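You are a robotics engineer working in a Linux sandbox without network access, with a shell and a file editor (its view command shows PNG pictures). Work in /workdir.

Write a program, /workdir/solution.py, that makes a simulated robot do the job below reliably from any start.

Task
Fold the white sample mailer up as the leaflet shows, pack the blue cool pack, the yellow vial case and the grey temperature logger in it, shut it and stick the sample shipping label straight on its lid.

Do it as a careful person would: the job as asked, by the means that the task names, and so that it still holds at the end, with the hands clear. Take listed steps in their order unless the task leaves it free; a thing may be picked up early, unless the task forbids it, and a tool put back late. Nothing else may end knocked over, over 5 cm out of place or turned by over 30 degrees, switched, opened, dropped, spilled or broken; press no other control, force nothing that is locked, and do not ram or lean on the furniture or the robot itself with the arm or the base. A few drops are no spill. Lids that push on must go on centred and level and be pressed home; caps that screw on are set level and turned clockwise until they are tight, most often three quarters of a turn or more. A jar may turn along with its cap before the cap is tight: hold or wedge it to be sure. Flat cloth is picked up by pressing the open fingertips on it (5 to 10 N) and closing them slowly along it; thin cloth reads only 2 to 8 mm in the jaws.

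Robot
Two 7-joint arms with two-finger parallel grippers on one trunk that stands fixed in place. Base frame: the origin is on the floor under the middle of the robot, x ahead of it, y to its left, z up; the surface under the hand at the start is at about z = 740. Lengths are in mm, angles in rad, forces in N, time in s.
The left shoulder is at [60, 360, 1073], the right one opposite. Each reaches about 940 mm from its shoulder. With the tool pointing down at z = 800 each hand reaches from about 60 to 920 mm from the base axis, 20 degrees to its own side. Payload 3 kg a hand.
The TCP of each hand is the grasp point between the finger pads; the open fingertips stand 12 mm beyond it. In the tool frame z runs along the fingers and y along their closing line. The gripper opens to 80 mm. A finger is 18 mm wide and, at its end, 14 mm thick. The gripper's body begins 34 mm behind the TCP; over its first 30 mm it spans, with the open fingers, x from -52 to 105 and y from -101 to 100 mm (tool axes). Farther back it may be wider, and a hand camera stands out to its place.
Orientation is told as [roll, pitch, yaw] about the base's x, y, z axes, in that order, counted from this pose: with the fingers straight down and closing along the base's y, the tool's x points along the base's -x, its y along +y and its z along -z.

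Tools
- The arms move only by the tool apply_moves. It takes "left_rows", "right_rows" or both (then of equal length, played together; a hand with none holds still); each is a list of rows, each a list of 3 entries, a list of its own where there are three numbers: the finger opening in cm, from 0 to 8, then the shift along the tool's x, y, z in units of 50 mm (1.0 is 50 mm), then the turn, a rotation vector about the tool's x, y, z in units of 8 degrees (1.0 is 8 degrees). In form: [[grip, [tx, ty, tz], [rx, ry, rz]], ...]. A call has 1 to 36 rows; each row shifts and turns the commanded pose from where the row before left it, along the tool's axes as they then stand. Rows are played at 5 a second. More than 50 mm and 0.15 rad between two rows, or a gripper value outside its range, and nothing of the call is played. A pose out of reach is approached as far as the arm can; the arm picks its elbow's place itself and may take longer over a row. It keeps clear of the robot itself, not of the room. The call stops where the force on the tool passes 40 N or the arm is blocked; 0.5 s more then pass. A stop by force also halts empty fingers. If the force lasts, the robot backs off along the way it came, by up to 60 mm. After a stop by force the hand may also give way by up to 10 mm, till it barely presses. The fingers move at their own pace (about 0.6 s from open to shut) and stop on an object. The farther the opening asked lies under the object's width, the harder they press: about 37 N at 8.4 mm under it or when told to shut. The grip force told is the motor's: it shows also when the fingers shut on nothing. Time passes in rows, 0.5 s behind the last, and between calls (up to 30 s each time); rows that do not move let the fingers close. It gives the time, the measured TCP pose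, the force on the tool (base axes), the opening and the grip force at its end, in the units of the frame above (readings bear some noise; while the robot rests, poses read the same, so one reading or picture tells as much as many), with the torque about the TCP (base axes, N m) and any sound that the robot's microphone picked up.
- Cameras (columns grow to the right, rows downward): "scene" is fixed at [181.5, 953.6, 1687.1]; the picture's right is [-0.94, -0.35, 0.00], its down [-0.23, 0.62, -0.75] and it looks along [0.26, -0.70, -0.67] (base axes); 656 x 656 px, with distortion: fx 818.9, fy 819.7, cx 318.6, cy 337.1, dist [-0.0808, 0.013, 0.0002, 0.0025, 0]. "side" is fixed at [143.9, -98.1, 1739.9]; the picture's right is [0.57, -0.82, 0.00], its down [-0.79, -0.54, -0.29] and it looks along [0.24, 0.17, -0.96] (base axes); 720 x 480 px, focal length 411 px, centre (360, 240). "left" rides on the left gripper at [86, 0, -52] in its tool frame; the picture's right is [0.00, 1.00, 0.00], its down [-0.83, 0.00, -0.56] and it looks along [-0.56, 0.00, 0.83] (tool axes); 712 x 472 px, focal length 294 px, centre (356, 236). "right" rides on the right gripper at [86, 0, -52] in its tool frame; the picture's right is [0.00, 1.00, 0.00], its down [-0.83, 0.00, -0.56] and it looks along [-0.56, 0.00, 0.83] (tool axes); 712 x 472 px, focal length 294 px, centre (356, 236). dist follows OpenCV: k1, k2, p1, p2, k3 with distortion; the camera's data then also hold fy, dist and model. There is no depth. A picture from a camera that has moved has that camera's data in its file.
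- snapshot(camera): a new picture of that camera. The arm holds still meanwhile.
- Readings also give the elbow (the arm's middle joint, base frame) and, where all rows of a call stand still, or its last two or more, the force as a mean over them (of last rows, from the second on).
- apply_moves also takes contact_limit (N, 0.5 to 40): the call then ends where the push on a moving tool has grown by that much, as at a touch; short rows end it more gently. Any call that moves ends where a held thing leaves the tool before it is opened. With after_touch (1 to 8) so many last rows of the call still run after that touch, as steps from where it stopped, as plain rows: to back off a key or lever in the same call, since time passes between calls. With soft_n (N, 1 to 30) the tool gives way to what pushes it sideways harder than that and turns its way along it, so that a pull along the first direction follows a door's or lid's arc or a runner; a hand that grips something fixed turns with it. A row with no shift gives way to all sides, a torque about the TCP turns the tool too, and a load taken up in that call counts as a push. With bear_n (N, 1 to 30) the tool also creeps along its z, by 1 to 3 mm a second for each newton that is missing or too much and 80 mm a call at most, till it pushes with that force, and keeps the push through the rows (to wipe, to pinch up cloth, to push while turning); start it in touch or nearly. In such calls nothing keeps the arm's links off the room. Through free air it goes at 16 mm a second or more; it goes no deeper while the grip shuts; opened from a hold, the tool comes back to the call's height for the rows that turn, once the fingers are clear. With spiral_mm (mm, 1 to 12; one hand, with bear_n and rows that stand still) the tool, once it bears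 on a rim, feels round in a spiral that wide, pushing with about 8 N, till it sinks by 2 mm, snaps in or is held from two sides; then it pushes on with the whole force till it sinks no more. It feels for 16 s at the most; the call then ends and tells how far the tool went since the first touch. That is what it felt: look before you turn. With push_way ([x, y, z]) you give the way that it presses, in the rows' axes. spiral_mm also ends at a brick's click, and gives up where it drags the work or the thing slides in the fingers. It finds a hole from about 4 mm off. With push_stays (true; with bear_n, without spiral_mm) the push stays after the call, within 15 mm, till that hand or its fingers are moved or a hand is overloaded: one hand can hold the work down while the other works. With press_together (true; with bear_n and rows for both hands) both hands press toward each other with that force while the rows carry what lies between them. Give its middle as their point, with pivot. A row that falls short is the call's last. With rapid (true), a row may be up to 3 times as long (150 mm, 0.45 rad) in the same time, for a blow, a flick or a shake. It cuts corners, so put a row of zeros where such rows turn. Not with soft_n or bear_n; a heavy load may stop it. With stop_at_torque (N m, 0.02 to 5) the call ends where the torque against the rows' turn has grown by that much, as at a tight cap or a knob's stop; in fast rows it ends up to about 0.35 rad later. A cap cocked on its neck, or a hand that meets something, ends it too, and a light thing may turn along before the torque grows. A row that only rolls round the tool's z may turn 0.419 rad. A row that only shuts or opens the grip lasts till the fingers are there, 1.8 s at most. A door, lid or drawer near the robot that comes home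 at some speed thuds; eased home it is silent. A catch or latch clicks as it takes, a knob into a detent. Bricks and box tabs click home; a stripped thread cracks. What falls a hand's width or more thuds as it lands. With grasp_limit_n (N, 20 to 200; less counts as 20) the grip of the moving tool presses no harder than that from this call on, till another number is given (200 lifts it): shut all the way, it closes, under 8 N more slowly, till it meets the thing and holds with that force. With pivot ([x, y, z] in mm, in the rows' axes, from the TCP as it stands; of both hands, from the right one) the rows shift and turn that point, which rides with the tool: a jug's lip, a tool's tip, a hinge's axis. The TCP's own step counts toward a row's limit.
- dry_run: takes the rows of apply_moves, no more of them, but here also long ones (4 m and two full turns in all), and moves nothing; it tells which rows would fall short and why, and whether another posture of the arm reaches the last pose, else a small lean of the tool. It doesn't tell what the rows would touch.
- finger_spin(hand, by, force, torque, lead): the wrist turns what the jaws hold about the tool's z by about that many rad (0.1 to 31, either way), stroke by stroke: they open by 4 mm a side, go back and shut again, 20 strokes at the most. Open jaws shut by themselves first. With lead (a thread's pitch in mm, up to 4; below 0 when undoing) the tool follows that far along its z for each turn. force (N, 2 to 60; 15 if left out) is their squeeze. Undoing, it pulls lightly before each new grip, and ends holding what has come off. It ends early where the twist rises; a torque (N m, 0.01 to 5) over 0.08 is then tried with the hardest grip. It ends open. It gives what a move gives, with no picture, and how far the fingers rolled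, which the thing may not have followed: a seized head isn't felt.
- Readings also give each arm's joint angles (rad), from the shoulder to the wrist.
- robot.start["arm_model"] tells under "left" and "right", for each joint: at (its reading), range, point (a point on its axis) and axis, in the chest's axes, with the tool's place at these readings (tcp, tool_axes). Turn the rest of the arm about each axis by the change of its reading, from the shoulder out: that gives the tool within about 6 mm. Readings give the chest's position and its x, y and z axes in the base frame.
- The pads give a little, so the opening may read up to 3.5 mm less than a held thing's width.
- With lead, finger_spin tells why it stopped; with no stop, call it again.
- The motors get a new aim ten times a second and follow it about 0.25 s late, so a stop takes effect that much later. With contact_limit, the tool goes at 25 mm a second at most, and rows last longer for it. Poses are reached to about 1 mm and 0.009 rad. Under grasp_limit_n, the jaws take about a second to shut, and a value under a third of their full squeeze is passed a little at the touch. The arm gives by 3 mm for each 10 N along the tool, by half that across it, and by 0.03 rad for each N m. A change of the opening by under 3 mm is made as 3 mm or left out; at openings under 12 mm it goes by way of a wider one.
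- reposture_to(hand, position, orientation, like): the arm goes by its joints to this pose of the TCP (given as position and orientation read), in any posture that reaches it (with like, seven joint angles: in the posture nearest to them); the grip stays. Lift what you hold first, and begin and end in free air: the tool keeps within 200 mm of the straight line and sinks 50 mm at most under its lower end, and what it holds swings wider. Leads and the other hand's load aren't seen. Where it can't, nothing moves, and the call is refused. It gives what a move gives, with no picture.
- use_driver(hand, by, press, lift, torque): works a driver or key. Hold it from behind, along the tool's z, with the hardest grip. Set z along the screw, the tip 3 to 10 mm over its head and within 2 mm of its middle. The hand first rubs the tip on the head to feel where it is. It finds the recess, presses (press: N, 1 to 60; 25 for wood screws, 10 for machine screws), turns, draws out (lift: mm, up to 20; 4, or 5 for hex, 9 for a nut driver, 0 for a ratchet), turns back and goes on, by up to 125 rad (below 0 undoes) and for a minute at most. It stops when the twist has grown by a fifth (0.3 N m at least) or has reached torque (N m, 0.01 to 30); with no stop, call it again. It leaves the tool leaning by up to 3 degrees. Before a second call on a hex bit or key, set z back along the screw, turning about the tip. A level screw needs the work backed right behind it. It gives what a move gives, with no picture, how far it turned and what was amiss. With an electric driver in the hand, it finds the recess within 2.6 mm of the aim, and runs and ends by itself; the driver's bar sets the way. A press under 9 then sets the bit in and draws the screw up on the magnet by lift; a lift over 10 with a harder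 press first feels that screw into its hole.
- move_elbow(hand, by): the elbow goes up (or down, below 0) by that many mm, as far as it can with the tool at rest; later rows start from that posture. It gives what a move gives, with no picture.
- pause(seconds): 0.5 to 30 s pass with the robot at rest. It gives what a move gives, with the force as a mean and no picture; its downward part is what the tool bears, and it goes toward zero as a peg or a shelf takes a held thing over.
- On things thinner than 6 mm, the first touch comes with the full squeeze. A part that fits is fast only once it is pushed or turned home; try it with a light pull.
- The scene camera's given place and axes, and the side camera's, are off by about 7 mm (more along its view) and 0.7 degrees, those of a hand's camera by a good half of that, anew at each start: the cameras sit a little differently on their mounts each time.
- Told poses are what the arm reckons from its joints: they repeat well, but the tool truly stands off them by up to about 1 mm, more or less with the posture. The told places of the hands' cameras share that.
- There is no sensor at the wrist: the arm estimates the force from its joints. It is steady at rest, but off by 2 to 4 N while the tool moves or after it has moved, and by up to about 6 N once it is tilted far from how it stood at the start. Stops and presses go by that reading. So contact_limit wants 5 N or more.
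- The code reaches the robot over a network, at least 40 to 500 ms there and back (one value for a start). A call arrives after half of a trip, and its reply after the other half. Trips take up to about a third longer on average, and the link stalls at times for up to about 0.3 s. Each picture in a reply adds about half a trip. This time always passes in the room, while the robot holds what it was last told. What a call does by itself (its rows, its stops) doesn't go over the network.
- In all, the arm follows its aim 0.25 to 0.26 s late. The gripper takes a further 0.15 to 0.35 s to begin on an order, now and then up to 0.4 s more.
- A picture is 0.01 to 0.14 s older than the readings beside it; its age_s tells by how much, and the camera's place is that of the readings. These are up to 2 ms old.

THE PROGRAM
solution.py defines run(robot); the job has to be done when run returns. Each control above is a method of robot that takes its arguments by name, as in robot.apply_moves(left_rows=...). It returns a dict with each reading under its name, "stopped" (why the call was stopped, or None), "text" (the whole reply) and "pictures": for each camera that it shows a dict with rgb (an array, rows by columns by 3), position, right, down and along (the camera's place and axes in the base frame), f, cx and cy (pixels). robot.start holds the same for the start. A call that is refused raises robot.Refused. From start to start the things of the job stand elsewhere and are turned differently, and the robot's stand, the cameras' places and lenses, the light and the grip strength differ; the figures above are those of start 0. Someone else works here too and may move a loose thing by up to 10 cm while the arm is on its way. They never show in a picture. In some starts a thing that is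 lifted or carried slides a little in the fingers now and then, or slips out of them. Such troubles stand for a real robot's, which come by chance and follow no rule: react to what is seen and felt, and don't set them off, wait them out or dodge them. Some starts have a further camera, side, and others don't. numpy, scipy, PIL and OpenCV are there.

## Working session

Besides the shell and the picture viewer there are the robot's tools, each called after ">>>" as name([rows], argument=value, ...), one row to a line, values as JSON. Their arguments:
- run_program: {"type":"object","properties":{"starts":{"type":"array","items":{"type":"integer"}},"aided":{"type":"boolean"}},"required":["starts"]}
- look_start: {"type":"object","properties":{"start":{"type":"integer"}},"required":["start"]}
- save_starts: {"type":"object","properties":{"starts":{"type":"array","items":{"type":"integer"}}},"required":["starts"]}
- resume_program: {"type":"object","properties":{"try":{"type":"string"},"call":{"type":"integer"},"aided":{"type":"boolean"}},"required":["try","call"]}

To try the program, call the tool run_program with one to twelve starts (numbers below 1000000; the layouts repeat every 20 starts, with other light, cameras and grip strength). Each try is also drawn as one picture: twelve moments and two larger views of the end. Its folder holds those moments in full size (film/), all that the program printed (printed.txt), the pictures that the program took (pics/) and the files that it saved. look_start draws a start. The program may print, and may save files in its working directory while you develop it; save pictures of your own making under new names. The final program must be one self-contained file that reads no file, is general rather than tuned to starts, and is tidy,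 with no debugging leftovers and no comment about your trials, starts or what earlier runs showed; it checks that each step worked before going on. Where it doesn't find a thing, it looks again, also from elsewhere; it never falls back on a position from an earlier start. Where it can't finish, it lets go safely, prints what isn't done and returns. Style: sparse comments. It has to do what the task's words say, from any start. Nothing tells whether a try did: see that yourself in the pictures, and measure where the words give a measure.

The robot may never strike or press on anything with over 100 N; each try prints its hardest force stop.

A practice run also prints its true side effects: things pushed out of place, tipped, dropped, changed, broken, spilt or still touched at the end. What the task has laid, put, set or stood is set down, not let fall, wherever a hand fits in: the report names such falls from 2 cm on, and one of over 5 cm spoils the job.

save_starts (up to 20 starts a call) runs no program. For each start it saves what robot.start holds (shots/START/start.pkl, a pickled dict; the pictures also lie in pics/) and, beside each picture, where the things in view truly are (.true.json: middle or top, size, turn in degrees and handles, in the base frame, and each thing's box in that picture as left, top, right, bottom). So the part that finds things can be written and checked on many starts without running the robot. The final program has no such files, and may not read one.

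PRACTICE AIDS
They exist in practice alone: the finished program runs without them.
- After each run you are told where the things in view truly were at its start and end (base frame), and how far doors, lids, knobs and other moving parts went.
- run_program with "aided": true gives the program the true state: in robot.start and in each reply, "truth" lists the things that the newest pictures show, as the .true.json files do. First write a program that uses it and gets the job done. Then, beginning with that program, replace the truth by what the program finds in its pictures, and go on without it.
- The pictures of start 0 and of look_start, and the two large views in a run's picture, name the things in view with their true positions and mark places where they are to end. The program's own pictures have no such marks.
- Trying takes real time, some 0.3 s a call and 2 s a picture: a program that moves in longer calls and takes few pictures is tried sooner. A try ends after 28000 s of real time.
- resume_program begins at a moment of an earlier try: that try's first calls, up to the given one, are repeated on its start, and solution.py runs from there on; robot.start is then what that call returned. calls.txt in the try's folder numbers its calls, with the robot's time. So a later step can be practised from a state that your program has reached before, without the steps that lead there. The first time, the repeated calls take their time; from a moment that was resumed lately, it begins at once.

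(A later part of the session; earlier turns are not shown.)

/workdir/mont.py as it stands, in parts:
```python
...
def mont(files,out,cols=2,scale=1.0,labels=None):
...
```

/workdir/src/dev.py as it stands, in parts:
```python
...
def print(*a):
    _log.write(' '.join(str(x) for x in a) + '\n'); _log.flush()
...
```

>>> run_program(starts=[0,3,4,7,12,16,9,25], aided=true)

```text
start 0: the program ran to its end; ended at 58 s after 32 calls; force stops 0; side effects: none; picture: runs/051_start0/film.png
truly, at the start (base frame, mm): white sample mailer middle [464.0, 91.0, 741.0], turned 158.0 degrees; blue cool pack middle [446.0, 342.0, 748.0], turned -174.0 degrees; white sample mailer inside top [462.0, 88.0, 743.0], turned 158.0 degrees; yellow vial case middle [625.0, 240.0, 749.0], turned 18.0 degrees; grey temperature logger middle [388.0, -285.0, 748.0], turned -81.0 degrees; sample shipping label middle [551.0, -265.0, 815.0], turned -123.0 degrees; white sample mailer right front ear middle [389.0, 212.0, 741.0], turned to -0.0 degrees (shut 90.0, open 0.0); white sample mailer front wall middle [496.0, 170.0, 741.0], turned to 0.0 degrees (shut 90.0, open 0.0); label feeder middle [587.0, -289.0, 777.0], turned -123.0 degrees; white sample mailer left lid wing middle [496.0, -105.0, 741.0], turned to 0.0 degrees (shut 90.0, open 0.0); white sample mailer right outer wall middle [350.0, 137.0, 741.0], turned to -0.0 degrees (shut 90.0, open 0.0); white sample mailer left back ear middle [539.0, -30.0, 741.0], turned to 0.0 degrees (shut 90.0, open 0.0); white sample mailer right wall top middle [320.0, 149.0, 741.0], turned to -0.0 degrees (shut 90.0, open 0.0); white sample mailer right inner wall middle [291.0, 161.0, 741.0], turned to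 -0.0 degrees (shut 90.0, open 0.0); white sample mailer left front ear middle [602.0, 127.0, 741.0], turned to -0.0 degrees (shut 90.0, open 0.0); white sample mailer left inner wall middle [637.0, 22.0, 741.0], turned to 0.0 degrees (shut 90.0, open 0.0)
truly, at the end (base frame, mm): white sample mailer middle [464.0, 91.0, 741.0], turned 158.0 degrees; blue cool pack middle [446.0, 342.0, 748.0], turned -174.0 degrees; white sample mailer inside top [462.0, 88.0, 743.0], turned 158.0 degrees; yellow vial case middle [625.0, 240.0, 749.0], turned 18.0 degrees; grey temperature logger middle [388.0, -285.0, 748.0], turned -81.0 degrees; sample shipping label middle [551.0, -265.0, 815.0], turned -123.0 degrees; label feeder middle [587.0, -289.0, 777.0], turned -123.0 degrees; white sample mailer left lid wing middle [496.0, -105.0, 741.0], turned to 0.0 degrees (shut 90.0, open 0.0); white sample mailer tuck flap middle [370.0, -140.0, 741.0], turned to -0.0 degrees (shut 90.0, open 0.0); white sample mailer left back ear middle [539.0, -30.0, 741.0], turned to 0.0 degrees (shut 90.0, open 0.0); white sample mailer lid middle [400.0, -66.0, 741.0], turned to -0.0 degrees (shut 90.0, open 0.0); white sample mailer back wall middle [432.0, 12.0, 741.0], turned to -0.0 degrees (shut 90.0, open 0.0); white sample mailer left inner wall middle [637.0, 22.0, 741.0], turned to 0.0 degrees (shut 90.0, open 0.0); white sample mailer left wall top middle [607.0, 34.0, 741.0], turned to 0.0 degrees (shut 90.0, open 0.0); white sample mailer left outer wall middle [577.0, 46.0, 741.0], turned to -0.0 degrees (shut 90.0, open 0.0); white sample mailer front wall middle [496.0, 170.0, 741.0], turned to 0.0 degrees (shut 90.0, open 0.0)
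truly, parts that move: white sample mailer right front ear turns from 90 (shut) to 0 (open) degrees: -0 at the start, -0 to -0 on the way, -0 at the end; white sample mailer front wall turns from 90 (shut) to 0 (open) degrees: 0 at the start, 0 to 0 on the way, 0 at the end; white sample mailer left lid wing turns from 90 (shut) to 0 (open) degrees: 0 at the start, 0 to 0 on the way, 0 at the end; white sample mailer right outer wall turns from 90 (shut) to 0 (open) degrees: -0 at the start, -0 to -0 on the way, -0 at the end; white sample mailer left back ear turns from 90 (shut) to 0 (open) degrees: 0 at the start, 0 to 0 on the way, 0 at the end; white sample mailer right wall top turns from 90 (shut) to 0 (open) degrees: -0 at the start, -0 to -0 on the way, -0 at the end; white sample mailer right inner wall turns from 90 (shut) to 0 (open) degrees: -0 at the start, -0 to -0 on the way, -0 at the end; white sample mailer left front ear turns from 90 (shut) to 0 (open) degrees: -0 at the start, -0 to -0 on the way, -0 at the end

start 3: the program ran to its end; ended at 72 s after 32 calls; force stops 0; side effects: none; picture: runs/051_start3/film.png
truly, at the start (base frame, mm): white sample mailer middle [574.0, -62.0, 741.0], turned -72.0 degrees; blue cool pack middle [537.0, 258.0, 748.0], turned -130.0 degrees; white sample mailer inside top [578.0, -61.0, 743.0], turned -72.0 degrees; yellow vial case middle [781.0, 265.0, 749.0], turned 170.0 degrees; grey temperature logger middle [543.0, -330.0, 748.0], turned -169.0 degrees; sample shipping label middle [709.0, -341.0, 815.0], turned -67.0 degrees; white sample mailer left lid wing middle [703.0, 90.0, 741.0], turned to 0.0 degrees (shut 90.0, open 0.0); white sample mailer left back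 ear middle [618.0, 74.0, 741.0], turned to 0.0 degrees (shut 90.0, open 0.0); white sample mailer right front ear middle [531.0, -197.0, 741.0], turned to -0.0 degrees (shut 90.0, open 0.0); white sample mailer left inner wall middle [515.0, 115.0, 741.0], turned to 0.0 degrees (shut 90.0, open 0.0); white sample mailer left wall top middle [525.0, 85.0, 741.0], turned to 0.0 degrees (shut 90.0, open 0.0); white sample mailer right inner wall middle [633.0, -239.0, 741.0], turned to 0.0 degrees (shut 90.0, open 0.0); white sample mailer right wall top middle [623.0, -209.0, 741.0], turned to 0.0 degrees (shut 90.0, open 0.0); white sample mailer right outer wall middle [613.0, -178.0, 741.0], turned to -0.0 degrees (shut 90.0, open 0.0); white sample mailer left outer wall middle [536.0, 54.0, 741.0], turned to -0.0 degrees (shut 90.0, open 0.0); white sample mailer lid middle [735.0, -8.0, 741.0], turned to -0.0 degrees (shut 90.0, open 0.0)
truly, at the end (base frame, mm): white sample mailer middle [574.0, -62.0, 741.0], turned -72.0 degrees; blue cool pack middle [537.0, 258.0, 748.0], turned -130.0 degrees; white sample mailer inside top [578.0, -61.0, 743.0], turned -72.0 degrees; yellow vial case middle [781.0, 265.0, 749.0], turned 170.0 degrees; grey temperature logger middle [543.0, -330.0, 748.0], turned -169.0 degrees; sample shipping label middle [709.0, -341.0, 815.0], turned -67.0 degrees; label feeder middle [748.0, -325.0, 777.0], turned -67.0 degrees; white sample mailer right inner wall middle [633.0, -239.0, 741.0], turned to 0.0 degrees (shut 90.0, open 0.0); white sample mailer right wall top middle [623.0, -209.0, 741.0], turned to 0.0 degrees (shut 90.0, open 0.0); white sample mailer right outer wall middle [613.0, -178.0, 741.0], turned to -0.0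 degrees (shut 90.0, open 0.0); white sample mailer right back ear middle [691.0, -144.0, 741.0], turned to 0.0 degrees (shut 90.0, open 0.0); white sample mailer right front ear middle [531.0, -197.0, 741.0], turned to -0.0 degrees (shut 90.0, open 0.0); white sample mailer right lid wing middle [769.0, -106.0, 741.0], turned to 0.0 degrees (shut 90.0, open 0.0); white sample mailer back wall middle [656.0, -35.0, 741.0], turned to -0.0 degrees (shut 90.0, open 0.0); white sample mailer front wall middle [494.0, -89.0, 741.0], turned to 0.0 degrees (shut 90.0, open 0.0); white sample mailer lid middle [735.0, -8.0, 741.0], turned to -0.0 degrees (shut 90.0, open 0.0)
truly, parts that move: white sample mailer left lid wing turns from 90 (shut) to 0 (open) degrees: 0 at the start, 0 to 0 on the way, 0 at the end; white sample mailer left back ear turns from 90 (shut) to 0 (open) degrees: 0 at the start, 0 to 0 on the way, 0 at the end; white sample mailer right front ear turns from 90 (shut) to 0 (open) degrees: -0 at the start, -0 to -0 on the way, -0 at the end; white sample mailer left inner wall turns from 90 (shut) to 0 (open) degrees: 0 at the start, 0 to 0 on the way, 0 at the end; white sample mailer left wall top turns from 90 (shut) to 0 (open) degrees: 0 at the start, 0 to 0 on the way, 0 at the end; white sample mailer right inner wall turns from 90 (shut) to 0 (open) degrees: 0 at the start, 0 to 0 on the way, 0 at the end; white sample mailer right wall top turns from 90 (shut) to 0 (open) degrees: 0 at the start, 0 to 0 on the way, 0 at the end; white sample mailer right outer wall turns from 90 (shut) to 0 (open) degrees: -0 at the start, -0 to -0 on the way, -0 at the end

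start 4: the program ran to its end; ended at 56 s after 32 calls; force stops 0; side effects: none; picture: runs/051_start4/film.png
truly, at the start (base frame, mm): white sample mailer middle [574.0, 122.0, 741.0], turned -81.0 degrees; blue cool pack middle [521.0, 375.0, 748.0], turned -79.0 degrees; white sample mailer inside top [578.0, 123.0, 743.0], turned -81.0 degrees; yellow vial case middle [676.0, 420.0, 749.0], turned -104.0 degrees; grey temperature logger middle [626.0, -238.0, 748.0], turned 97.0 degrees; sample shipping label middle [699.0, -197.0, 815.0], turned -102.0 degrees; white sample mailer left front ear middle [472.0, 222.0, 741.0], turned to -0.0 degrees (shut 90.0, open 0.0); white sample mailer left inner wall middle [544.0, 307.0, 741.0], turned to -0.0 degrees (shut 90.0, open 0.0); white sample mailer left wall top middle [549.0, 275.0, 741.0], turned to -0.0 degrees (shut 90.0, open 0.0); white sample mailer left outer wall middle [554.0, 243.0, 741.0], turned to -0.0 degrees (shut 90.0, open 0.0); label feeder middle [741.0, -206.0, 777.0], turned -102.0 degrees; white sample mailer left back ear middle [639.0, 249.0, 741.0], turned to 0.0 degrees (shut 90.0, open 0.0); white sample mailer right inner wall middle [603.0, -62.0, 741.0], turned to 0.0 degrees (shut 90.0, open 0.0); white sample mailer front wall middle [490.0, 109.0, 741.0], turned to 0.0 degrees (shut 90.0, open 0.0); white sample mailer right wall top middle [598.0, -30.0, 741.0], turned to 0.0 degrees (shut 90.0, open 0.0); white sample mailer right outer wall middle [593.0, 2.0, 741.0], turned to -0.0 degrees (shut 90.0, open 0.0)
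truly, at the end (base frame, mm): white sample mailer middle [574.0, 122.0, 741.0], turned -81.0 degrees; blue cool pack middle [521.0, 375.0, 748.0], turned -79.0 degrees; white sample mailer inside top [578.0, 123.0, 743.0], turned -81.0 degrees; yellow vial case middle [676.0, 420.0, 749.0], turned -104.0 degrees; grey temperature logger middle [626.0, -238.0, 748.0], turned 97.0 degrees; sample shipping label middle [699.0, -197.0, 815.0], turned -102.0 degrees; label feeder middle [741.0, -206.0, 777.0], turned -102.0 degrees; white sample mailer right inner wall middle [603.0, -62.0, 741.0], turned to 0.0 degrees (shut 90.0, open 0.0); white sample mailer right wall top middle [598.0, -30.0, 741.0], turned to 0.0 degrees (shut 90.0, open 0.0); white sample mailer right outer wall middle [593.0, 2.0, 741.0], turned to -0.0 degrees (shut 90.0, open 0.0); white sample mailer right back ear middle [675.0, 23.0, 741.0], turned to 0.0 degrees (shut 90.0, open 0.0); white sample mailer left inner wall middle [544.0, 307.0, 741.0], turned to -0.0 degrees (shut 90.0, open 0.0); white sample mailer right lid wing middle [758.0, 48.0, 741.0], turned to 0.0 degrees (shut 90.0, open 0.0); white sample mailer right front ear middle [509.0, -4.0, 741.0], turned to -0.0 degrees (shut 90.0, open 0.0); white sample mailer left wall top middle [549.0, 275.0, 741.0], turned to -0.0 degrees (shut 90.0, open 0.0); white sample mailer left outer wall middle [554.0, 243.0, 741.0], turned to -0.0 degrees (shut 90.0, open 0.0)
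truly, parts that move: white sample mailer left front ear turns from 90 (shut) to 0 (open) degrees: -0 at the start, -0 to -0 on the way, -0 at the end; white sample mailer left inner wall turns from 90 (shut) to 0 (open) degrees: -0 at the start, -0 to -0 on the way, -0 at the end; white sample mailer left wall top turns from 90 (shut) to 0 (open) degrees: -0 at the start, -0 to -0 on the way, -0 at the end; white sample mailer left outer wall turns from 90 (shut) to 0 (open) degrees: -0 at the start, -0 to -0 on the way, -0 at the end; white sample mailer left back ear turns from 90 (shut) to 0 (open) degrees: 0 at the start, 0 to 0 on the way, 0 at the end; white sample mailer right inner wall turns from 90 (shut) to 0 (open) degrees: 0 at the start, 0 to 0 on the way, 0 at the end; white sample mailer front wall turns from 90 (shut) to 0 (open) degrees: 0 at the start, 0 to 0 on the way, 0 at the end; white sample mailer right wall top turns from 90 (shut) to 0 (open) degrees: 0 at the start, 0 to 0 on the way, 0 at the end

start 7: the program ran to its end; ended at 60 s after 32 calls; force stops 0; side effects: none; picture: runs/051_start7/film.png
truly, at the start (base frame, mm): white sample mailer middle [423.0, -65.0, 741.0], turned -65.0 degrees; blue cool pack middle [331.0, 261.0, 748.0], turned 144.0 degrees; white sample mailer inside top [427.0, -63.0, 743.0], turned -65.0 degrees; yellow vial case middle [623.0, 226.0, 749.0], turned -119.0 degrees; grey temperature logger middle [459.0, -360.0, 748.0], turned 134.0 degrees; sample shipping label middle [585.0, -297.0, 815.0], turned -121.0 degrees; label feeder middle [622.0, -319.0, 777.0], turned -121.0 degrees; white sample mailer right inner wall middle [503.0, -233.0, 741.0], turned to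 0.0 degrees (shut 90.0, open 0.0); white sample mailer right wall top middle [490.0, -205.0, 741.0], turned to 0.0 degrees (shut 90.0, open 0.0); white sample mailer right outer wall middle [476.0, -176.0, 741.0], turned to -0.0 degrees (shut 90.0, open 0.0); white sample mailer right back ear middle [549.0, -132.0, 741.0], turned to 0.0 degrees (shut 90.0, open 0.0); white sample mailer right front ear middle [397.0, -205.0, 741.0], turned to -0.0 degrees (shut 90.0, open 0.0); white sample mailer right lid wing middle [622.0, -85.0, 741.0], turned to 0.0 degrees (shut 90.0, open 0.0); white sample mailer left lid wing middle [533.0, 101.0, 741.0], turned to 0.0 degrees (shut 90.0, open 0.0); mailer leaflet middle [794.0, -6.0, 873.0], turned -91.0 degrees; white sample mailer tuck flap middle [649.0, 42.0, 741.0], turned to -0.0 degrees (shut 90.0, open 0.0)
truly, at the end (base frame, mm): white sample mailer middle [423.0, -65.0, 741.0], turned -65.0 degrees; blue cool pack middle [331.0, 261.0, 748.0], turned 144.0 degrees; white sample mailer inside top [427.0, -63.0, 743.0], turned -65.0 degrees; yellow vial case middle [623.0, 226.0, 749.0], turned -119.0 degrees; grey temperature logger middle [459.0, -360.0, 748.0], turned 134.0 degrees; sample shipping label middle [585.0, -297.0, 815.0], turned -121.0 degrees; label feeder middle [622.0, -319.0, 777.0], turned -121.0 degrees; white sample mailer right inner wall middle [503.0, -233.0, 741.0], turned to 0.0 degrees (shut 90.0, open 0.0); white sample mailer right wall top middle [490.0, -205.0, 741.0], turned to 0.0 degrees (shut 90.0, open 0.0); white sample mailer right outer wall middle [476.0, -176.0, 741.0], turned to -0.0 degrees (shut 90.0, open 0.0); white sample mailer right back ear middle [549.0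, -132.0, 741.0], turned to 0.0 degrees (shut 90.0, open 0.0); white sample mailer right front ear middle [397.0, -205.0, 741.0], turned to -0.0 degrees (shut 90.0, open 0.0); white sample mailer right lid wing middle [622.0, -85.0, 741.0], turned to 0.0 degrees (shut 90.0, open 0.0); white sample mailer back wall middle [501.0, -28.0, 741.0], turned to -0.0 degrees (shut 90.0, open 0.0); white sample mailer front wall middle [346.0, -101.0, 741.0], turned to 0.0 degrees (shut 90.0, open 0.0); white sample mailer lid middle [576.0, 8.0, 741.0], turned to -0.0 degrees (shut 90.0, open 0.0)
truly, parts that move: white sample mailer right inner wall turns from 90 (shut) to 0 (open) degrees: 0 at the start, 0 to 0 on the way, 0 at the end; white sample mailer right wall top turns from 90 (shut) to 0 (open) degrees: 0 at the start, 0 to 0 on the way, 0 at the end; white sample mailer right outer wall turns from 90 (shut) to 0 (open) degrees: -0 at the start, -0 to -0 on the way, -0 at the end; white sample mailer right back ear turns from 90 (shut) to 0 (open) degrees: 0 at the start, 0 to 0 on the way, 0 at the end; white sample mailer right front ear turns from 90 (shut) to 0 (open) degrees: -0 at the start, -0 to -0 on the way, -0 at the end; white sample mailer right lid wing turns from 90 (shut) to 0 (open) degrees: 0 at the start, 0 to 0 on the way, 0 at the end; white sample mailer left lid wing turns from 90 (shut) to 0 (open) degrees: 0 at the start, 0 to 0 on the way, 0 at the end; white sample mailer tuck flap turns from 90 (shut) to 0 (open) degrees: -0 at the start, -0 to -0 on the way, -0 at the end

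start 12: the program ran to its end; ended at 81 s after 32 calls; force stops 0; side effects: none; picture: runs/051_start12/film.png
truly, at the start (base frame, mm): white sample mailer middle [388.0, -9.0, 741.0], turned -87.0 degrees; blue cool pack middle [393.0, 365.0, 748.0], turned -131.0 degrees; white sample mailer inside top [392.0, -9.0, 743.0], turned -87.0 degrees; yellow vial case middle [517.0, 300.0, 749.0], turned 43.0 degrees; grey temperature logger middle [356.0, -286.0, 748.0], turned -38.0 degrees; sample shipping label middle [507.0, -257.0, 815.0], turned -81.0 degrees; label feeder middle [549.0, -250.0, 777.0], turned -81.0 degrees; mailer leaflet middle [791.0, 142.0, 873.0], turned -92.0 degrees; white sample mailer right lid wing middle [563.0, -104.0, 741.0], turned to 0.0 degrees (shut 90.0, open 0.0); white sample mailer right back ear middle [478.0, -120.0, 741.0], turned to 0.0 degrees (shut 90.0, open 0.0); white sample mailer right inner wall middle [397.0, -195.0, 741.0], turned to 0.0 degrees (shut 90.0, open 0.0); white sample mailer right wall top middle [395.0, -164.0, 741.0], turned to 0.0 degrees (shut 90.0, open 0.0); white sample mailer right outer wall middle [394.0, -131.0, 741.0], turned to -0.0 degrees (shut 90.0, open 0.0); white sample mailer left lid wing middle [553.0, 102.0, 741.0], turned to 0.0 degrees (shut 90.0, open 0.0); white sample mailer lid middle [557.0, -1.0, 741.0], turned to -0.0 degrees (shut 90.0, open 0.0); white sample mailer left back ear middle [466.0, 110.0, 741.0], turned to 0.0 degrees (shut 90.0, open 0.0)
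truly, at the end (base frame, mm): white sample mailer middle [388.0, -9.0, 741.0], turned -87.0 degrees; blue cool pack middle [393.0, 365.0, 748.0], turned -131.0 degrees; white sample mailer inside top [392.0, -9.0, 743.0], turned -87.0 degrees; yellow vial case middle [517.0, 300.0, 749.0], turned 43.0 degrees; grey temperature logger middle [356.0, -286.0, 748.0], turned -38.0 degrees; sample shipping label middle [507.0, -257.0, 815.0], turned -81.0 degrees; label feeder middle [549.0, -250.0, 777.0], turned -81.0 degrees; white sample mailer right inner wall middle [397.0, -195.0, 741.0], turned to 0.0 degrees (shut 90.0, open 0.0); white sample mailer right wall top middle [395.0, -164.0, 741.0], turned to 0.0 degrees (shut 90.0, open 0.0); white sample mailer right back ear middle [478.0, -120.0, 741.0], turned to 0.0 degrees (shut 90.0, open 0.0); white sample mailer right outer wall middle [394.0, -131.0, 741.0], turned to -0.0 degrees (shut 90.0, open 0.0); white sample mailer right lid wing middle [563.0, -104.0, 741.0], turned to 0.0 degrees (shut 90.0, open 0.0); white sample mailer right front ear middle [309.0, -128.0, 741.0], turned to -0.0 degrees (shut 90.0, open 0.0); white sample mailer back wall middle [474.0, -5.0, 741.0], turned to -0.0 degrees (shut 90.0, open 0.0); white sample mailer lid middle [557.0, -1.0, 741.0], turned to -0.0 degrees (shut 90.0, open 0.0); white sample mailer tuck flap middle [637.0, 3.0, 741.0], turned to -0.0 degrees (shut 90.0, open 0.0)
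truly, parts that move: white sample mailer right lid wing turns from 90 (shut) to 0 (open) degrees: 0 at the start, 0 to 0 on the way, 0 at the end; white sample mailer right back ear turns from 90 (shut) to 0 (open) degrees: 0 at the start, 0 to 0 on the way, 0 at the end; white sample mailer right inner wall turns from 90 (shut) to 0 (open) degrees: 0 at the start, 0 to 0 on the way, 0 at the end; white sample mailer right wall top turns from 90 (shut) to 0 (open) degrees: 0 at the start, 0 to 0 on the way, 0 at the end; white sample mailer right outer wall turns from 90 (shut) to 0 (open) degrees: -0 at the start, -0 to -0 on the way, -0 at the end; white sample mailer left lid wing turns from 90 (shut) to 0 (open) degrees: 0 at the start, 0 to 0 on the way, 0 at the end; white sample mailer lid turns from 90 (shut) to 0 (open) degrees: -0 at the start, -0 to -0 on the way, -0 at the end; white sample mailer left back ear turns from 90 (shut) to 0 (open) degrees: 0 at the start, 0 to 0 on the way, 0 at the end

start 16: the program ran to its end; ended at 41 s after 22 calls; force stops 0; side effects: none; picture: runs/051_start16/film.png
truly, at the start (base frame, mm): white sample mailer middle [650.0, -53.0, 741.0], turned 125.0 degrees; blue cool pack middle [537.0, 243.0, 748.0], turned 101.0 degrees; white sample mailer inside top [647.0, -55.0, 743.0], turned 125.0 degrees; yellow vial case middle [817.0, 65.0, 749.0], turned -72.0 degrees; grey temperature logger middle [517.0, -356.0, 748.0], turned -107.0 degrees; sample shipping label middle [654.0, -437.0, 815.0], turned -64.0 degrees; label feeder middle [693.0, -419.0, 777.0], turned -64.0 degrees; white sample mailer left lid wing middle [569.0, -235.0, 741.0], turned to 0.0 degrees (shut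 90.0, open 0.0); white sample mailer right front ear middle [654.0, 89.0, 741.0], turned to -0.0 degrees (shut 90.0, open 0.0); white sample mailer left back ear middle [647.0, -195.0, 741.0], turned to 0.0 degrees (shut 90.0, open 0.0); white sample mailer right wall top middle [562.0, 74.0, 741.0], turned to 0.0 degrees (shut 90.0, open 0.0); white sample mailer right outer wall middle [581.0, 48.0, 741.0], turned to -0.0 degrees (shut 90.0, open 0.0); white sample mailer right inner wall middle [544.0, 100.0, 741.0], turned to 0.0 degrees (shut 90.0, open 0.0); white sample mailer front wall middle [720.0, -4.0, 741.0], turned to 0.0 degrees (shut 90.0, open 0.0); white sample mailer tuck flap middle [445.0, -195.0, 741.0], turned to -0.0 degrees (shut 90.0, open 0.0); white sample mailer lid middle [511.0, -150.0, 741.0], turned to -0.0 degrees (shut 90.0, open 0.0)
truly, at the end (base frame, mm): white sample mailer middle [650.0, -53.0, 741.0], turned 125.0 degrees; blue cool pack middle [537.0, 243.0, 748.0], turned 101.0 degrees; white sample mailer inside top [647.0, -55.0, 743.0], turned 125.0 degrees; yellow vial case middle [817.0, 65.0, 749.0], turned -72.0 degrees; grey temperature logger middle [517.0, -356.0, 748.0], turned -107.0 degrees; sample shipping label middle [654.0, -437.0, 815.0], turned -64.0 degrees; mailer leaflet middle [971.0, -76.0, 873.0], turned -92.0 degrees; white sample mailer front wall middle [720.0, -4.0, 741.0], turned to 0.0 degrees (shut 90.0, open 0.0); white sample mailer right front ear middle [654.0, 89.0, 741.0], turned to -0.0 degrees (shut 90.0, open 0.0); label feeder middle [693.0, -419.0, 777.0], turned -64.0 degrees; white sample mailer left front ear middle [785.0, -99.0, 741.0], turned to -0.0 degrees (shut 90.0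, open 0.0); white sample mailer left lid wing middle [569.0, -235.0, 741.0], turned to 0.0 degrees (shut 90.0, open 0.0); white sample mailer right outer wall middle [581.0, 48.0, 741.0], turned to -0.0 degrees (shut 90.0, open 0.0); white sample mailer tuck flap middle [445.0, -195.0, 741.0], turned to -0.0 degrees (shut 90.0, open 0.0); white sample mailer right wall top middle [562.0, 74.0, 741.0], turned to 0.0 degrees (shut 90.0, open 0.0); white sample mailer left back ear middle [647.0, -195.0, 741.0], turned to 0.0 degrees (shut 90.0, open 0.0)
truly, parts that move: white sample mailer left lid wing turns from 90 (shut) to 0 (open) degrees: 0 at the start, 0 to 0 on the way, 0 at the end; white sample mailer right front ear turns from 90 (shut) to 0 (open) degrees: -0 at the start, -0 to -0 on the way, -0 at the end; white sample mailer left back ear turns from 90 (shut) to 0 (open) degrees: 0 at the start, 0 to 0 on the way, 0 at the end; white sample mailer right wall top turns from 90 (shut) to 0 (open) degrees: 0 at the start, 0 to 0 on the way, 0 at the end; white sample mailer right outer wall turns from 90 (shut) to 0 (open) degrees: -0 at the start, -0 to -0 on the way, -0 at the end; white sample mailer right inner wall turns from 90 (shut) to 0 (open) degrees: 0 at the start, 0 to 0 on the way, 0 at the end; white sample mailer front wall turns from 90 (shut) to 0 (open) degrees: 0 at the start, 0 to 0 on the way, 0 at the end; white sample mailer tuck flap turns from 90 (shut) to 0 (open) degrees: -0 at the start, -0 to -0 on the way, -0 at the end

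start 9: the program ran to its end; ended at 60 s after 32 calls; force stops 0; side effects: none; picture: runs/051_start9/film.png
truly, at the start (base frame, mm): white sample mailer middle [518.0, -63.0, 741.0], turned -114.0 degrees; blue cool pack middle [581.0, 329.0, 748.0], turned -156.0 degrees; white sample mailer inside top [522.0, -65.0, 743.0], turned -114.0 degrees; yellow vial case middle [709.0, 121.0, 749.0], turned 87.0 degrees; grey temperature logger middle [471.0, -332.0, 748.0], turned -167.0 degrees; sample shipping label middle [644.0, -321.0, 815.0], turned -123.0 degrees; label feeder middle [680.0, -344.0, 777.0], turned -123.0 degrees; white sample mailer left inner wall middle [593.0, 108.0, 741.0], turned to 0.0 degrees (shut 90.0, open 0.0); white sample mailer left wall top middle [580.0, 79.0, 741.0], turned to 0.0 degrees (shut 90.0, open 0.0); white sample mailer left outer wall middle [567.0, 49.0, 741.0], turned to -0.0 degrees (shut 90.0, open 0.0); white sample mailer left back ear middle [641.0, 8.0, 741.0], turned to 0.0 degrees (shut 90.0, open 0.0); white sample mailer left front ear middle [487.0, 75.0, 741.0], turned to -0.0 degrees (shut 90.0, open 0.0); white sample mailer right lid wing middle [633.0, -226.0, 741.0], turned to 0.0 degrees (shut 90.0, open 0.0); white sample mailer left lid wing middle [715.0, -37.0, 741.0], turned to 0.0 degrees (shut 90.0, open 0.0); white sample mailer right back ear middle [549.0, -202.0, 741.0], turned to 0.0 degrees (shut 90.0, open 0.0); white sample mailer right inner wall middle [443.0, -234.0, 741.0], turned to 0.0 degrees (shut 90.0, open 0.0)
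truly, at the end (base frame, mm): white sample mailer middle [518.0, -63.0, 741.0], turned -114.0 degrees; blue cool pack middle [581.0, 329.0, 748.0], turned -156.0 degrees; white sample mailer inside top [522.0, -65.0, 743.0], turned -114.0 degrees; yellow vial case middle [709.0, 121.0, 749.0], turned 87.0 degrees; grey temperature logger middle [471.0, -332.0, 748.0], turned -167.0 degrees; sample shipping label middle [644.0, -321.0, 815.0], turned -123.0 degrees; label feeder middle [680.0, -344.0, 777.0], turned -123.0 degrees; white sample mailer right lid wing middle [633.0, -226.0, 741.0], turned to 0.0 degrees (shut 90.0, open 0.0); white sample mailer right back ear middle [549.0, -202.0, 741.0], turned to 0.0 degrees (shut 90.0, open 0.0); white sample mailer lid middle [673.0, -131.0, 741.0], turned to -0.0 degrees (shut 90.0, open 0.0); white sample mailer tuck flap middle [747.0, -163.0, 741.0], turned to -0.0 degrees (shut 90.0, open 0.0); white sample mailer right inner wall middle [443.0, -234.0, 741.0], turned to 0.0 degrees (shut 90.0, open 0.0); white sample mailer right wall top middle [456.0, -205.0, 741.0], turned to 0.0 degrees (shut 90.0, open 0.0); white sample mailer right outer wall middle [469.0, -176.0, 741.0], turned to -0.0 degrees (shut 90.0, open 0.0); white sample mailer back wall middle [597.0, -98.0, 741.0], turned to -0.0 degrees (shut 90.0, open 0.0); white sample mailer left lid wing middle [715.0, -37.0, 741.0], turned to 0.0 degrees (shut 90.0, open 0.0)
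truly, parts that move: white sample mailer left inner wall turns from 90 (shut) to 0 (open) degrees: 0 at the start, 0 to 0 on the way, 0 at the end; white sample mailer left wall top turns from 90 (shut) to 0 (open) degrees: 0 at the start, 0 to 0 on the way, 0 at the end; white sample mailer left outer wall turns from 90 (shut) to 0 (open) degrees: -0 at the start, -0 to -0 on the way, -0 at the end; white sample mailer left back ear turns from 90 (shut) to 0 (open) degrees: 0 at the start, 0 to 0 on the way, 0 at the end; white sample mailer left front ear turns from 90 (shut) to 0 (open) degrees: -0 at the start, -0 to -0 on the way, -0 at the end; white sample mailer right lid wing turns from 90 (shut) to 0 (open) degrees: 0 at the start, 0 to 0 on the way, 0 at the end; white sample mailer left lid wing turns from 90 (shut) to 0 (open) degrees: 0 at the start, 0 to 0 on the way, 0 at the end; white sample mailer right back ear turns from 90 (shut) to 0 (open) degrees: 0 at the start, 0 to 0 on the way, 0 at the end

start 25: the program ran to its end; ended at 57 s after 32 calls; force stops 0; side effects: none; picture: runs/051_start25/film.png
truly, at the start (base frame, mm): white sample mailer middle [409.0, -113.0, 741.0], turned -84.0 degrees; blue cool pack middle [373.0, 233.0, 748.0], turned -92.0 degrees; white sample mailer inside top [413.0, -113.0, 743.0], turned -84.0 degrees; yellow vial case middle [599.0, 146.0, 749.0], turned 143.0 degrees; grey temperature logger middle [414.0, -431.0, 748.0], turned 45.0 degrees; sample shipping label middle [504.0, -383.0, 815.0], turned -67.0 degrees; label feeder middle [544.0, -367.0, 777.0], turned -67.0 degrees; mailer leaflet middle [871.0, 38.0, 873.0], turned -92.0 degrees; white sample mailer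 right inner wall middle [429.0, -299.0, 741.0], turned to 0.0 degrees (shut 90.0, open 0.0); white sample mailer right back ear middle [505.0, -218.0, 741.0], turned to 0.0 degrees (shut 90.0, open 0.0); white sample mailer left lid wing middle [567.0, 8.0, 741.0], turned to 0.0 degrees (shut 90.0, open 0.0); white sample mailer right wall top middle [425.0, -267.0, 741.0], turned to 0.0 degrees (shut 90.0, open 0.0); white sample mailer right lid wing middle [589.0, -197.0, 741.0], turned to 0.0 degrees (shut 90.0, open 0.0); white sample mailer right outer wall middle [422.0, -235.0, 741.0], turned to -0.0 degrees (shut 90.0, open 0.0); white sample mailer left back ear middle [480.0, 10.0, 741.0], turned to 0.0 degrees (shut 90.0, open 0.0); white sample mailer tuck flap middle [657.0, -86.0, 741.0], turned to -0.0 degrees (shut 90.0, open 0.0)
truly, at the end (base frame, mm): white sample mailer middle [409.0, -113.0, 741.0], turned -84.0 degrees; blue cool pack middle [373.0, 233.0, 748.0], turned -92.0 degrees; white sample mailer inside top [413.0, -113.0, 743.0], turned -84.0 degrees; yellow vial case middle [599.0, 146.0, 749.0], turned 143.0 degrees; grey temperature logger middle [414.0, -431.0, 748.0], turned 45.0 degrees; sample shipping label middle [504.0, -383.0, 815.0], turned -67.0 degrees; label feeder middle [544.0, -367.0, 777.0], turned -67.0 degrees; white sample mailer right inner wall middle [429.0, -299.0, 741.0], turned to 0.0 degrees (shut 90.0, open 0.0); white sample mailer right wall top middle [425.0, -267.0, 741.0], turned to 0.0 degrees (shut 90.0, open 0.0); white sample mailer right outer wall middle [422.0, -235.0, 741.0], turned to -0.0 degrees (shut 90.0, open 0.0); white sample mailer right back ear middle [505.0, -218.0, 741.0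], turned to 0.0 degrees (shut 90.0, open 0.0); white sample mailer right front ear middle [337.0, -236.0, 741.0], turned to -0.0 degrees (shut 90.0, open 0.0); white sample mailer right lid wing middle [589.0, -197.0, 741.0], turned to 0.0 degrees (shut 90.0, open 0.0); white sample mailer back wall middle [494.0, -104.0, 741.0], turned to -0.0 degrees (shut 90.0, open 0.0); white sample mailer lid middle [577.0, -95.0, 741.0], turned to -0.0 degrees (shut 90.0, open 0.0); white sample mailer front wall middle [324.0, -122.0, 741.0], turned to 0.0 degrees (shut 90.0, open 0.0)
truly, parts that move: white sample mailer right inner wall turns from 90 (shut) to 0 (open) degrees: 0 at the start, 0 to 0 on the way, 0 at the end; white sample mailer right back ear turns from 90 (shut) to 0 (open) degrees: 0 at the start, 0 to 0 on the way, 0 at the end; white sample mailer left lid wing turns from 90 (shut) to 0 (open) degrees: 0 at the start, 0 to 0 on the way, 0 at the end; white sample mailer right wall top turns from 90 (shut) to 0 (open) degrees: 0 at the start, 0 to 0 on the way, 0 at the end; white sample mailer right lid wing turns from 90 (shut) to 0 (open) degrees: 0 at the start, 0 to 0 on the way, 0 at the end; white sample mailer right outer wall turns from 90 (shut) to 0 (open) degrees: -0 at the start, -0 to -0 on the way, -0 at the end; white sample mailer left back ear turns from 90 (shut) to 0 (open) degrees: 0 at the start, 0 to 0 on the way, 0 at the end; white sample mailer tuck flap turns from 90 (shut) to 0 (open) degrees: -0 at the start, -0 to -0 on the way, -0 at the end
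```

```bash
cd /workdir; cat > data.py <<'E'
import pickle,glob,cv2,numpy as np
def load(f):
    d=pickle.load(open(f,'rb'))
    for k,p in d['pic'].items(): p['rgb']=cv2.imdecode(p['rgb'],1); d['cam']=k; d['p']=p
    d['file']=f; return d
def shots(run): return [load(f) for f in sorted(glob.glob(f'/workdir/runs/{run}*/shot*.pkl'))]
E
grep -h '!\|TROUBLE' runs/051*/log.txt | cut -c1-220; python3 - <<'E'
from data import *; from mont import mont
S=shots('051_start7'); print({k:(v if k!='rgb' else v.shape) for k,v in S[0]['p'].items()})
mont([s['p']['rgb'][...,::-1].copy() for s in S],'v/a.png',3,0.62)
E
```

```text
  ! 22 left hand OOR: row 11 (row 11: the arm is stretched; short by 18.0 mm and 0.017 rad)
[22 t=41 TROUBLE out of reach] l[  8.3 -30.8 292.1] e[0. 0. 0.] F[-1  1  0] g80 | box [195.3  60.6   1. ] y-73.0 t0 
{'position': array([ 519.9,  467.7, 1115.6]), 'right': array([ 1.0e+00,  4.0e-04, -5.1e-03]), 'down': array([ 0.0026, -0.896 ,  0.444 ]), 'along': array([-0.0044, -0.444 , -0.896 ]), 'f': 294.4, 'cx': 356.0, 'cy': 236.0, 'age_s': 0.074, 'rgb': (472, 712, 3)}
```

View /workdir/v/a.png

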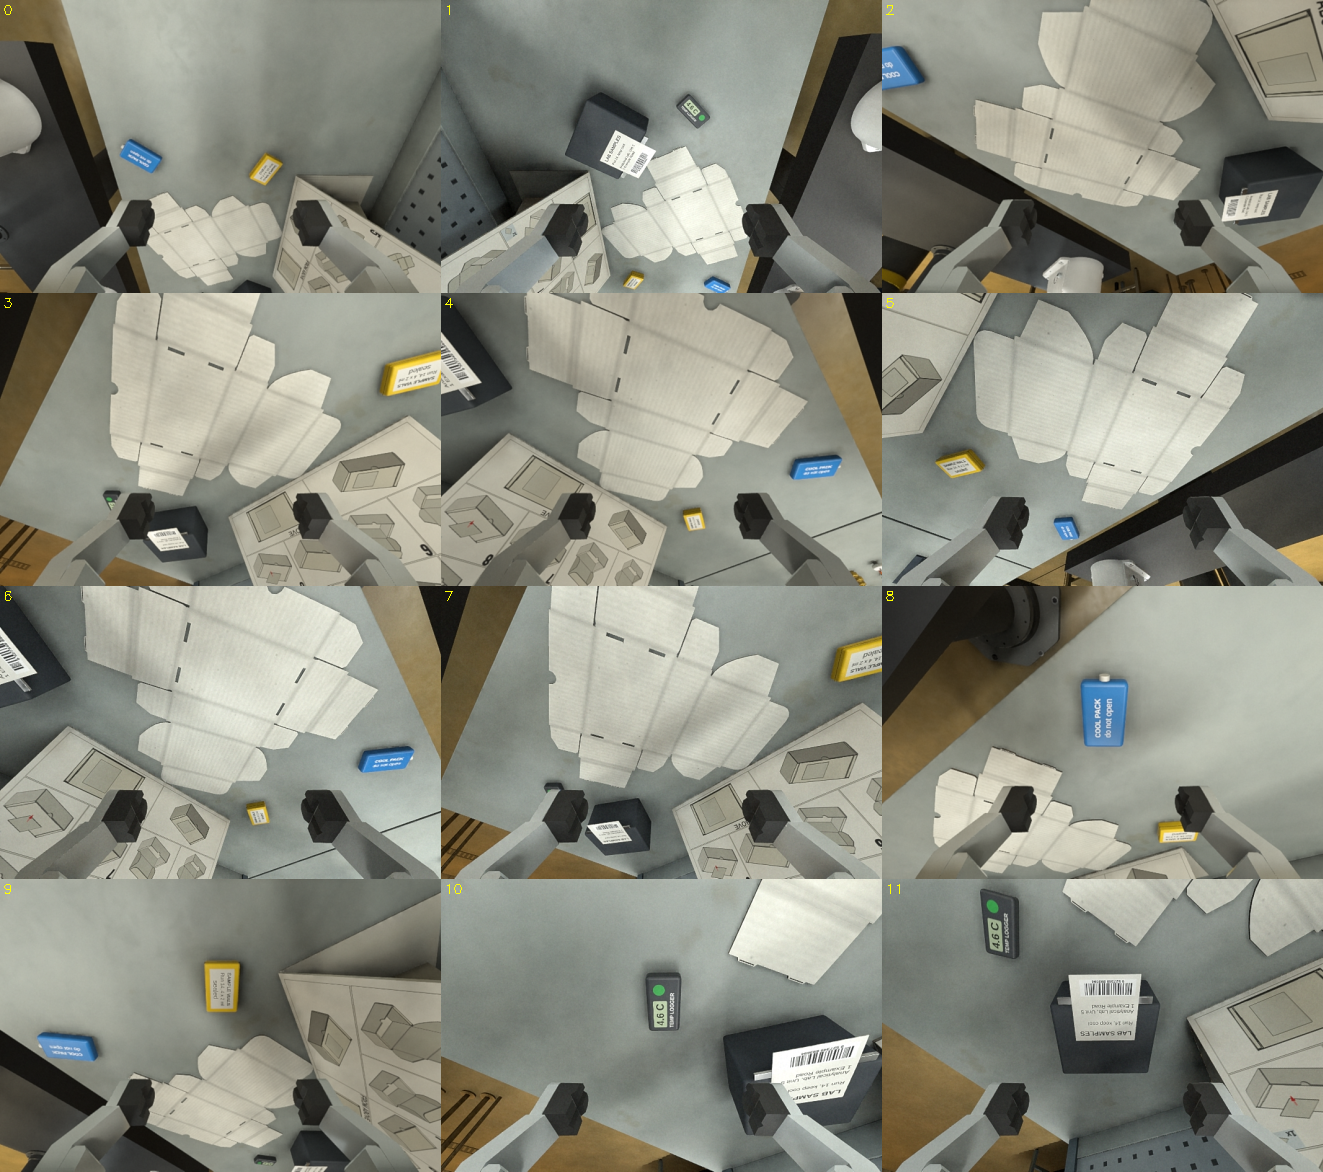

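```bash
cd /workdir; python3 - <<'E'
from data import *; from mont import mont
F=['046_start11/shot0100','046_start11/shot0148','046_start11/shot0182','048_start11/shot0266','050_start11/shot0292','046_start11/shot0325']
mont([load('runs/'+f+'.pkl')['p']['rgb'][...,::-1].copy() for f in F],'v/a.png',2,1.0)
E
```

```text
(no output)
```

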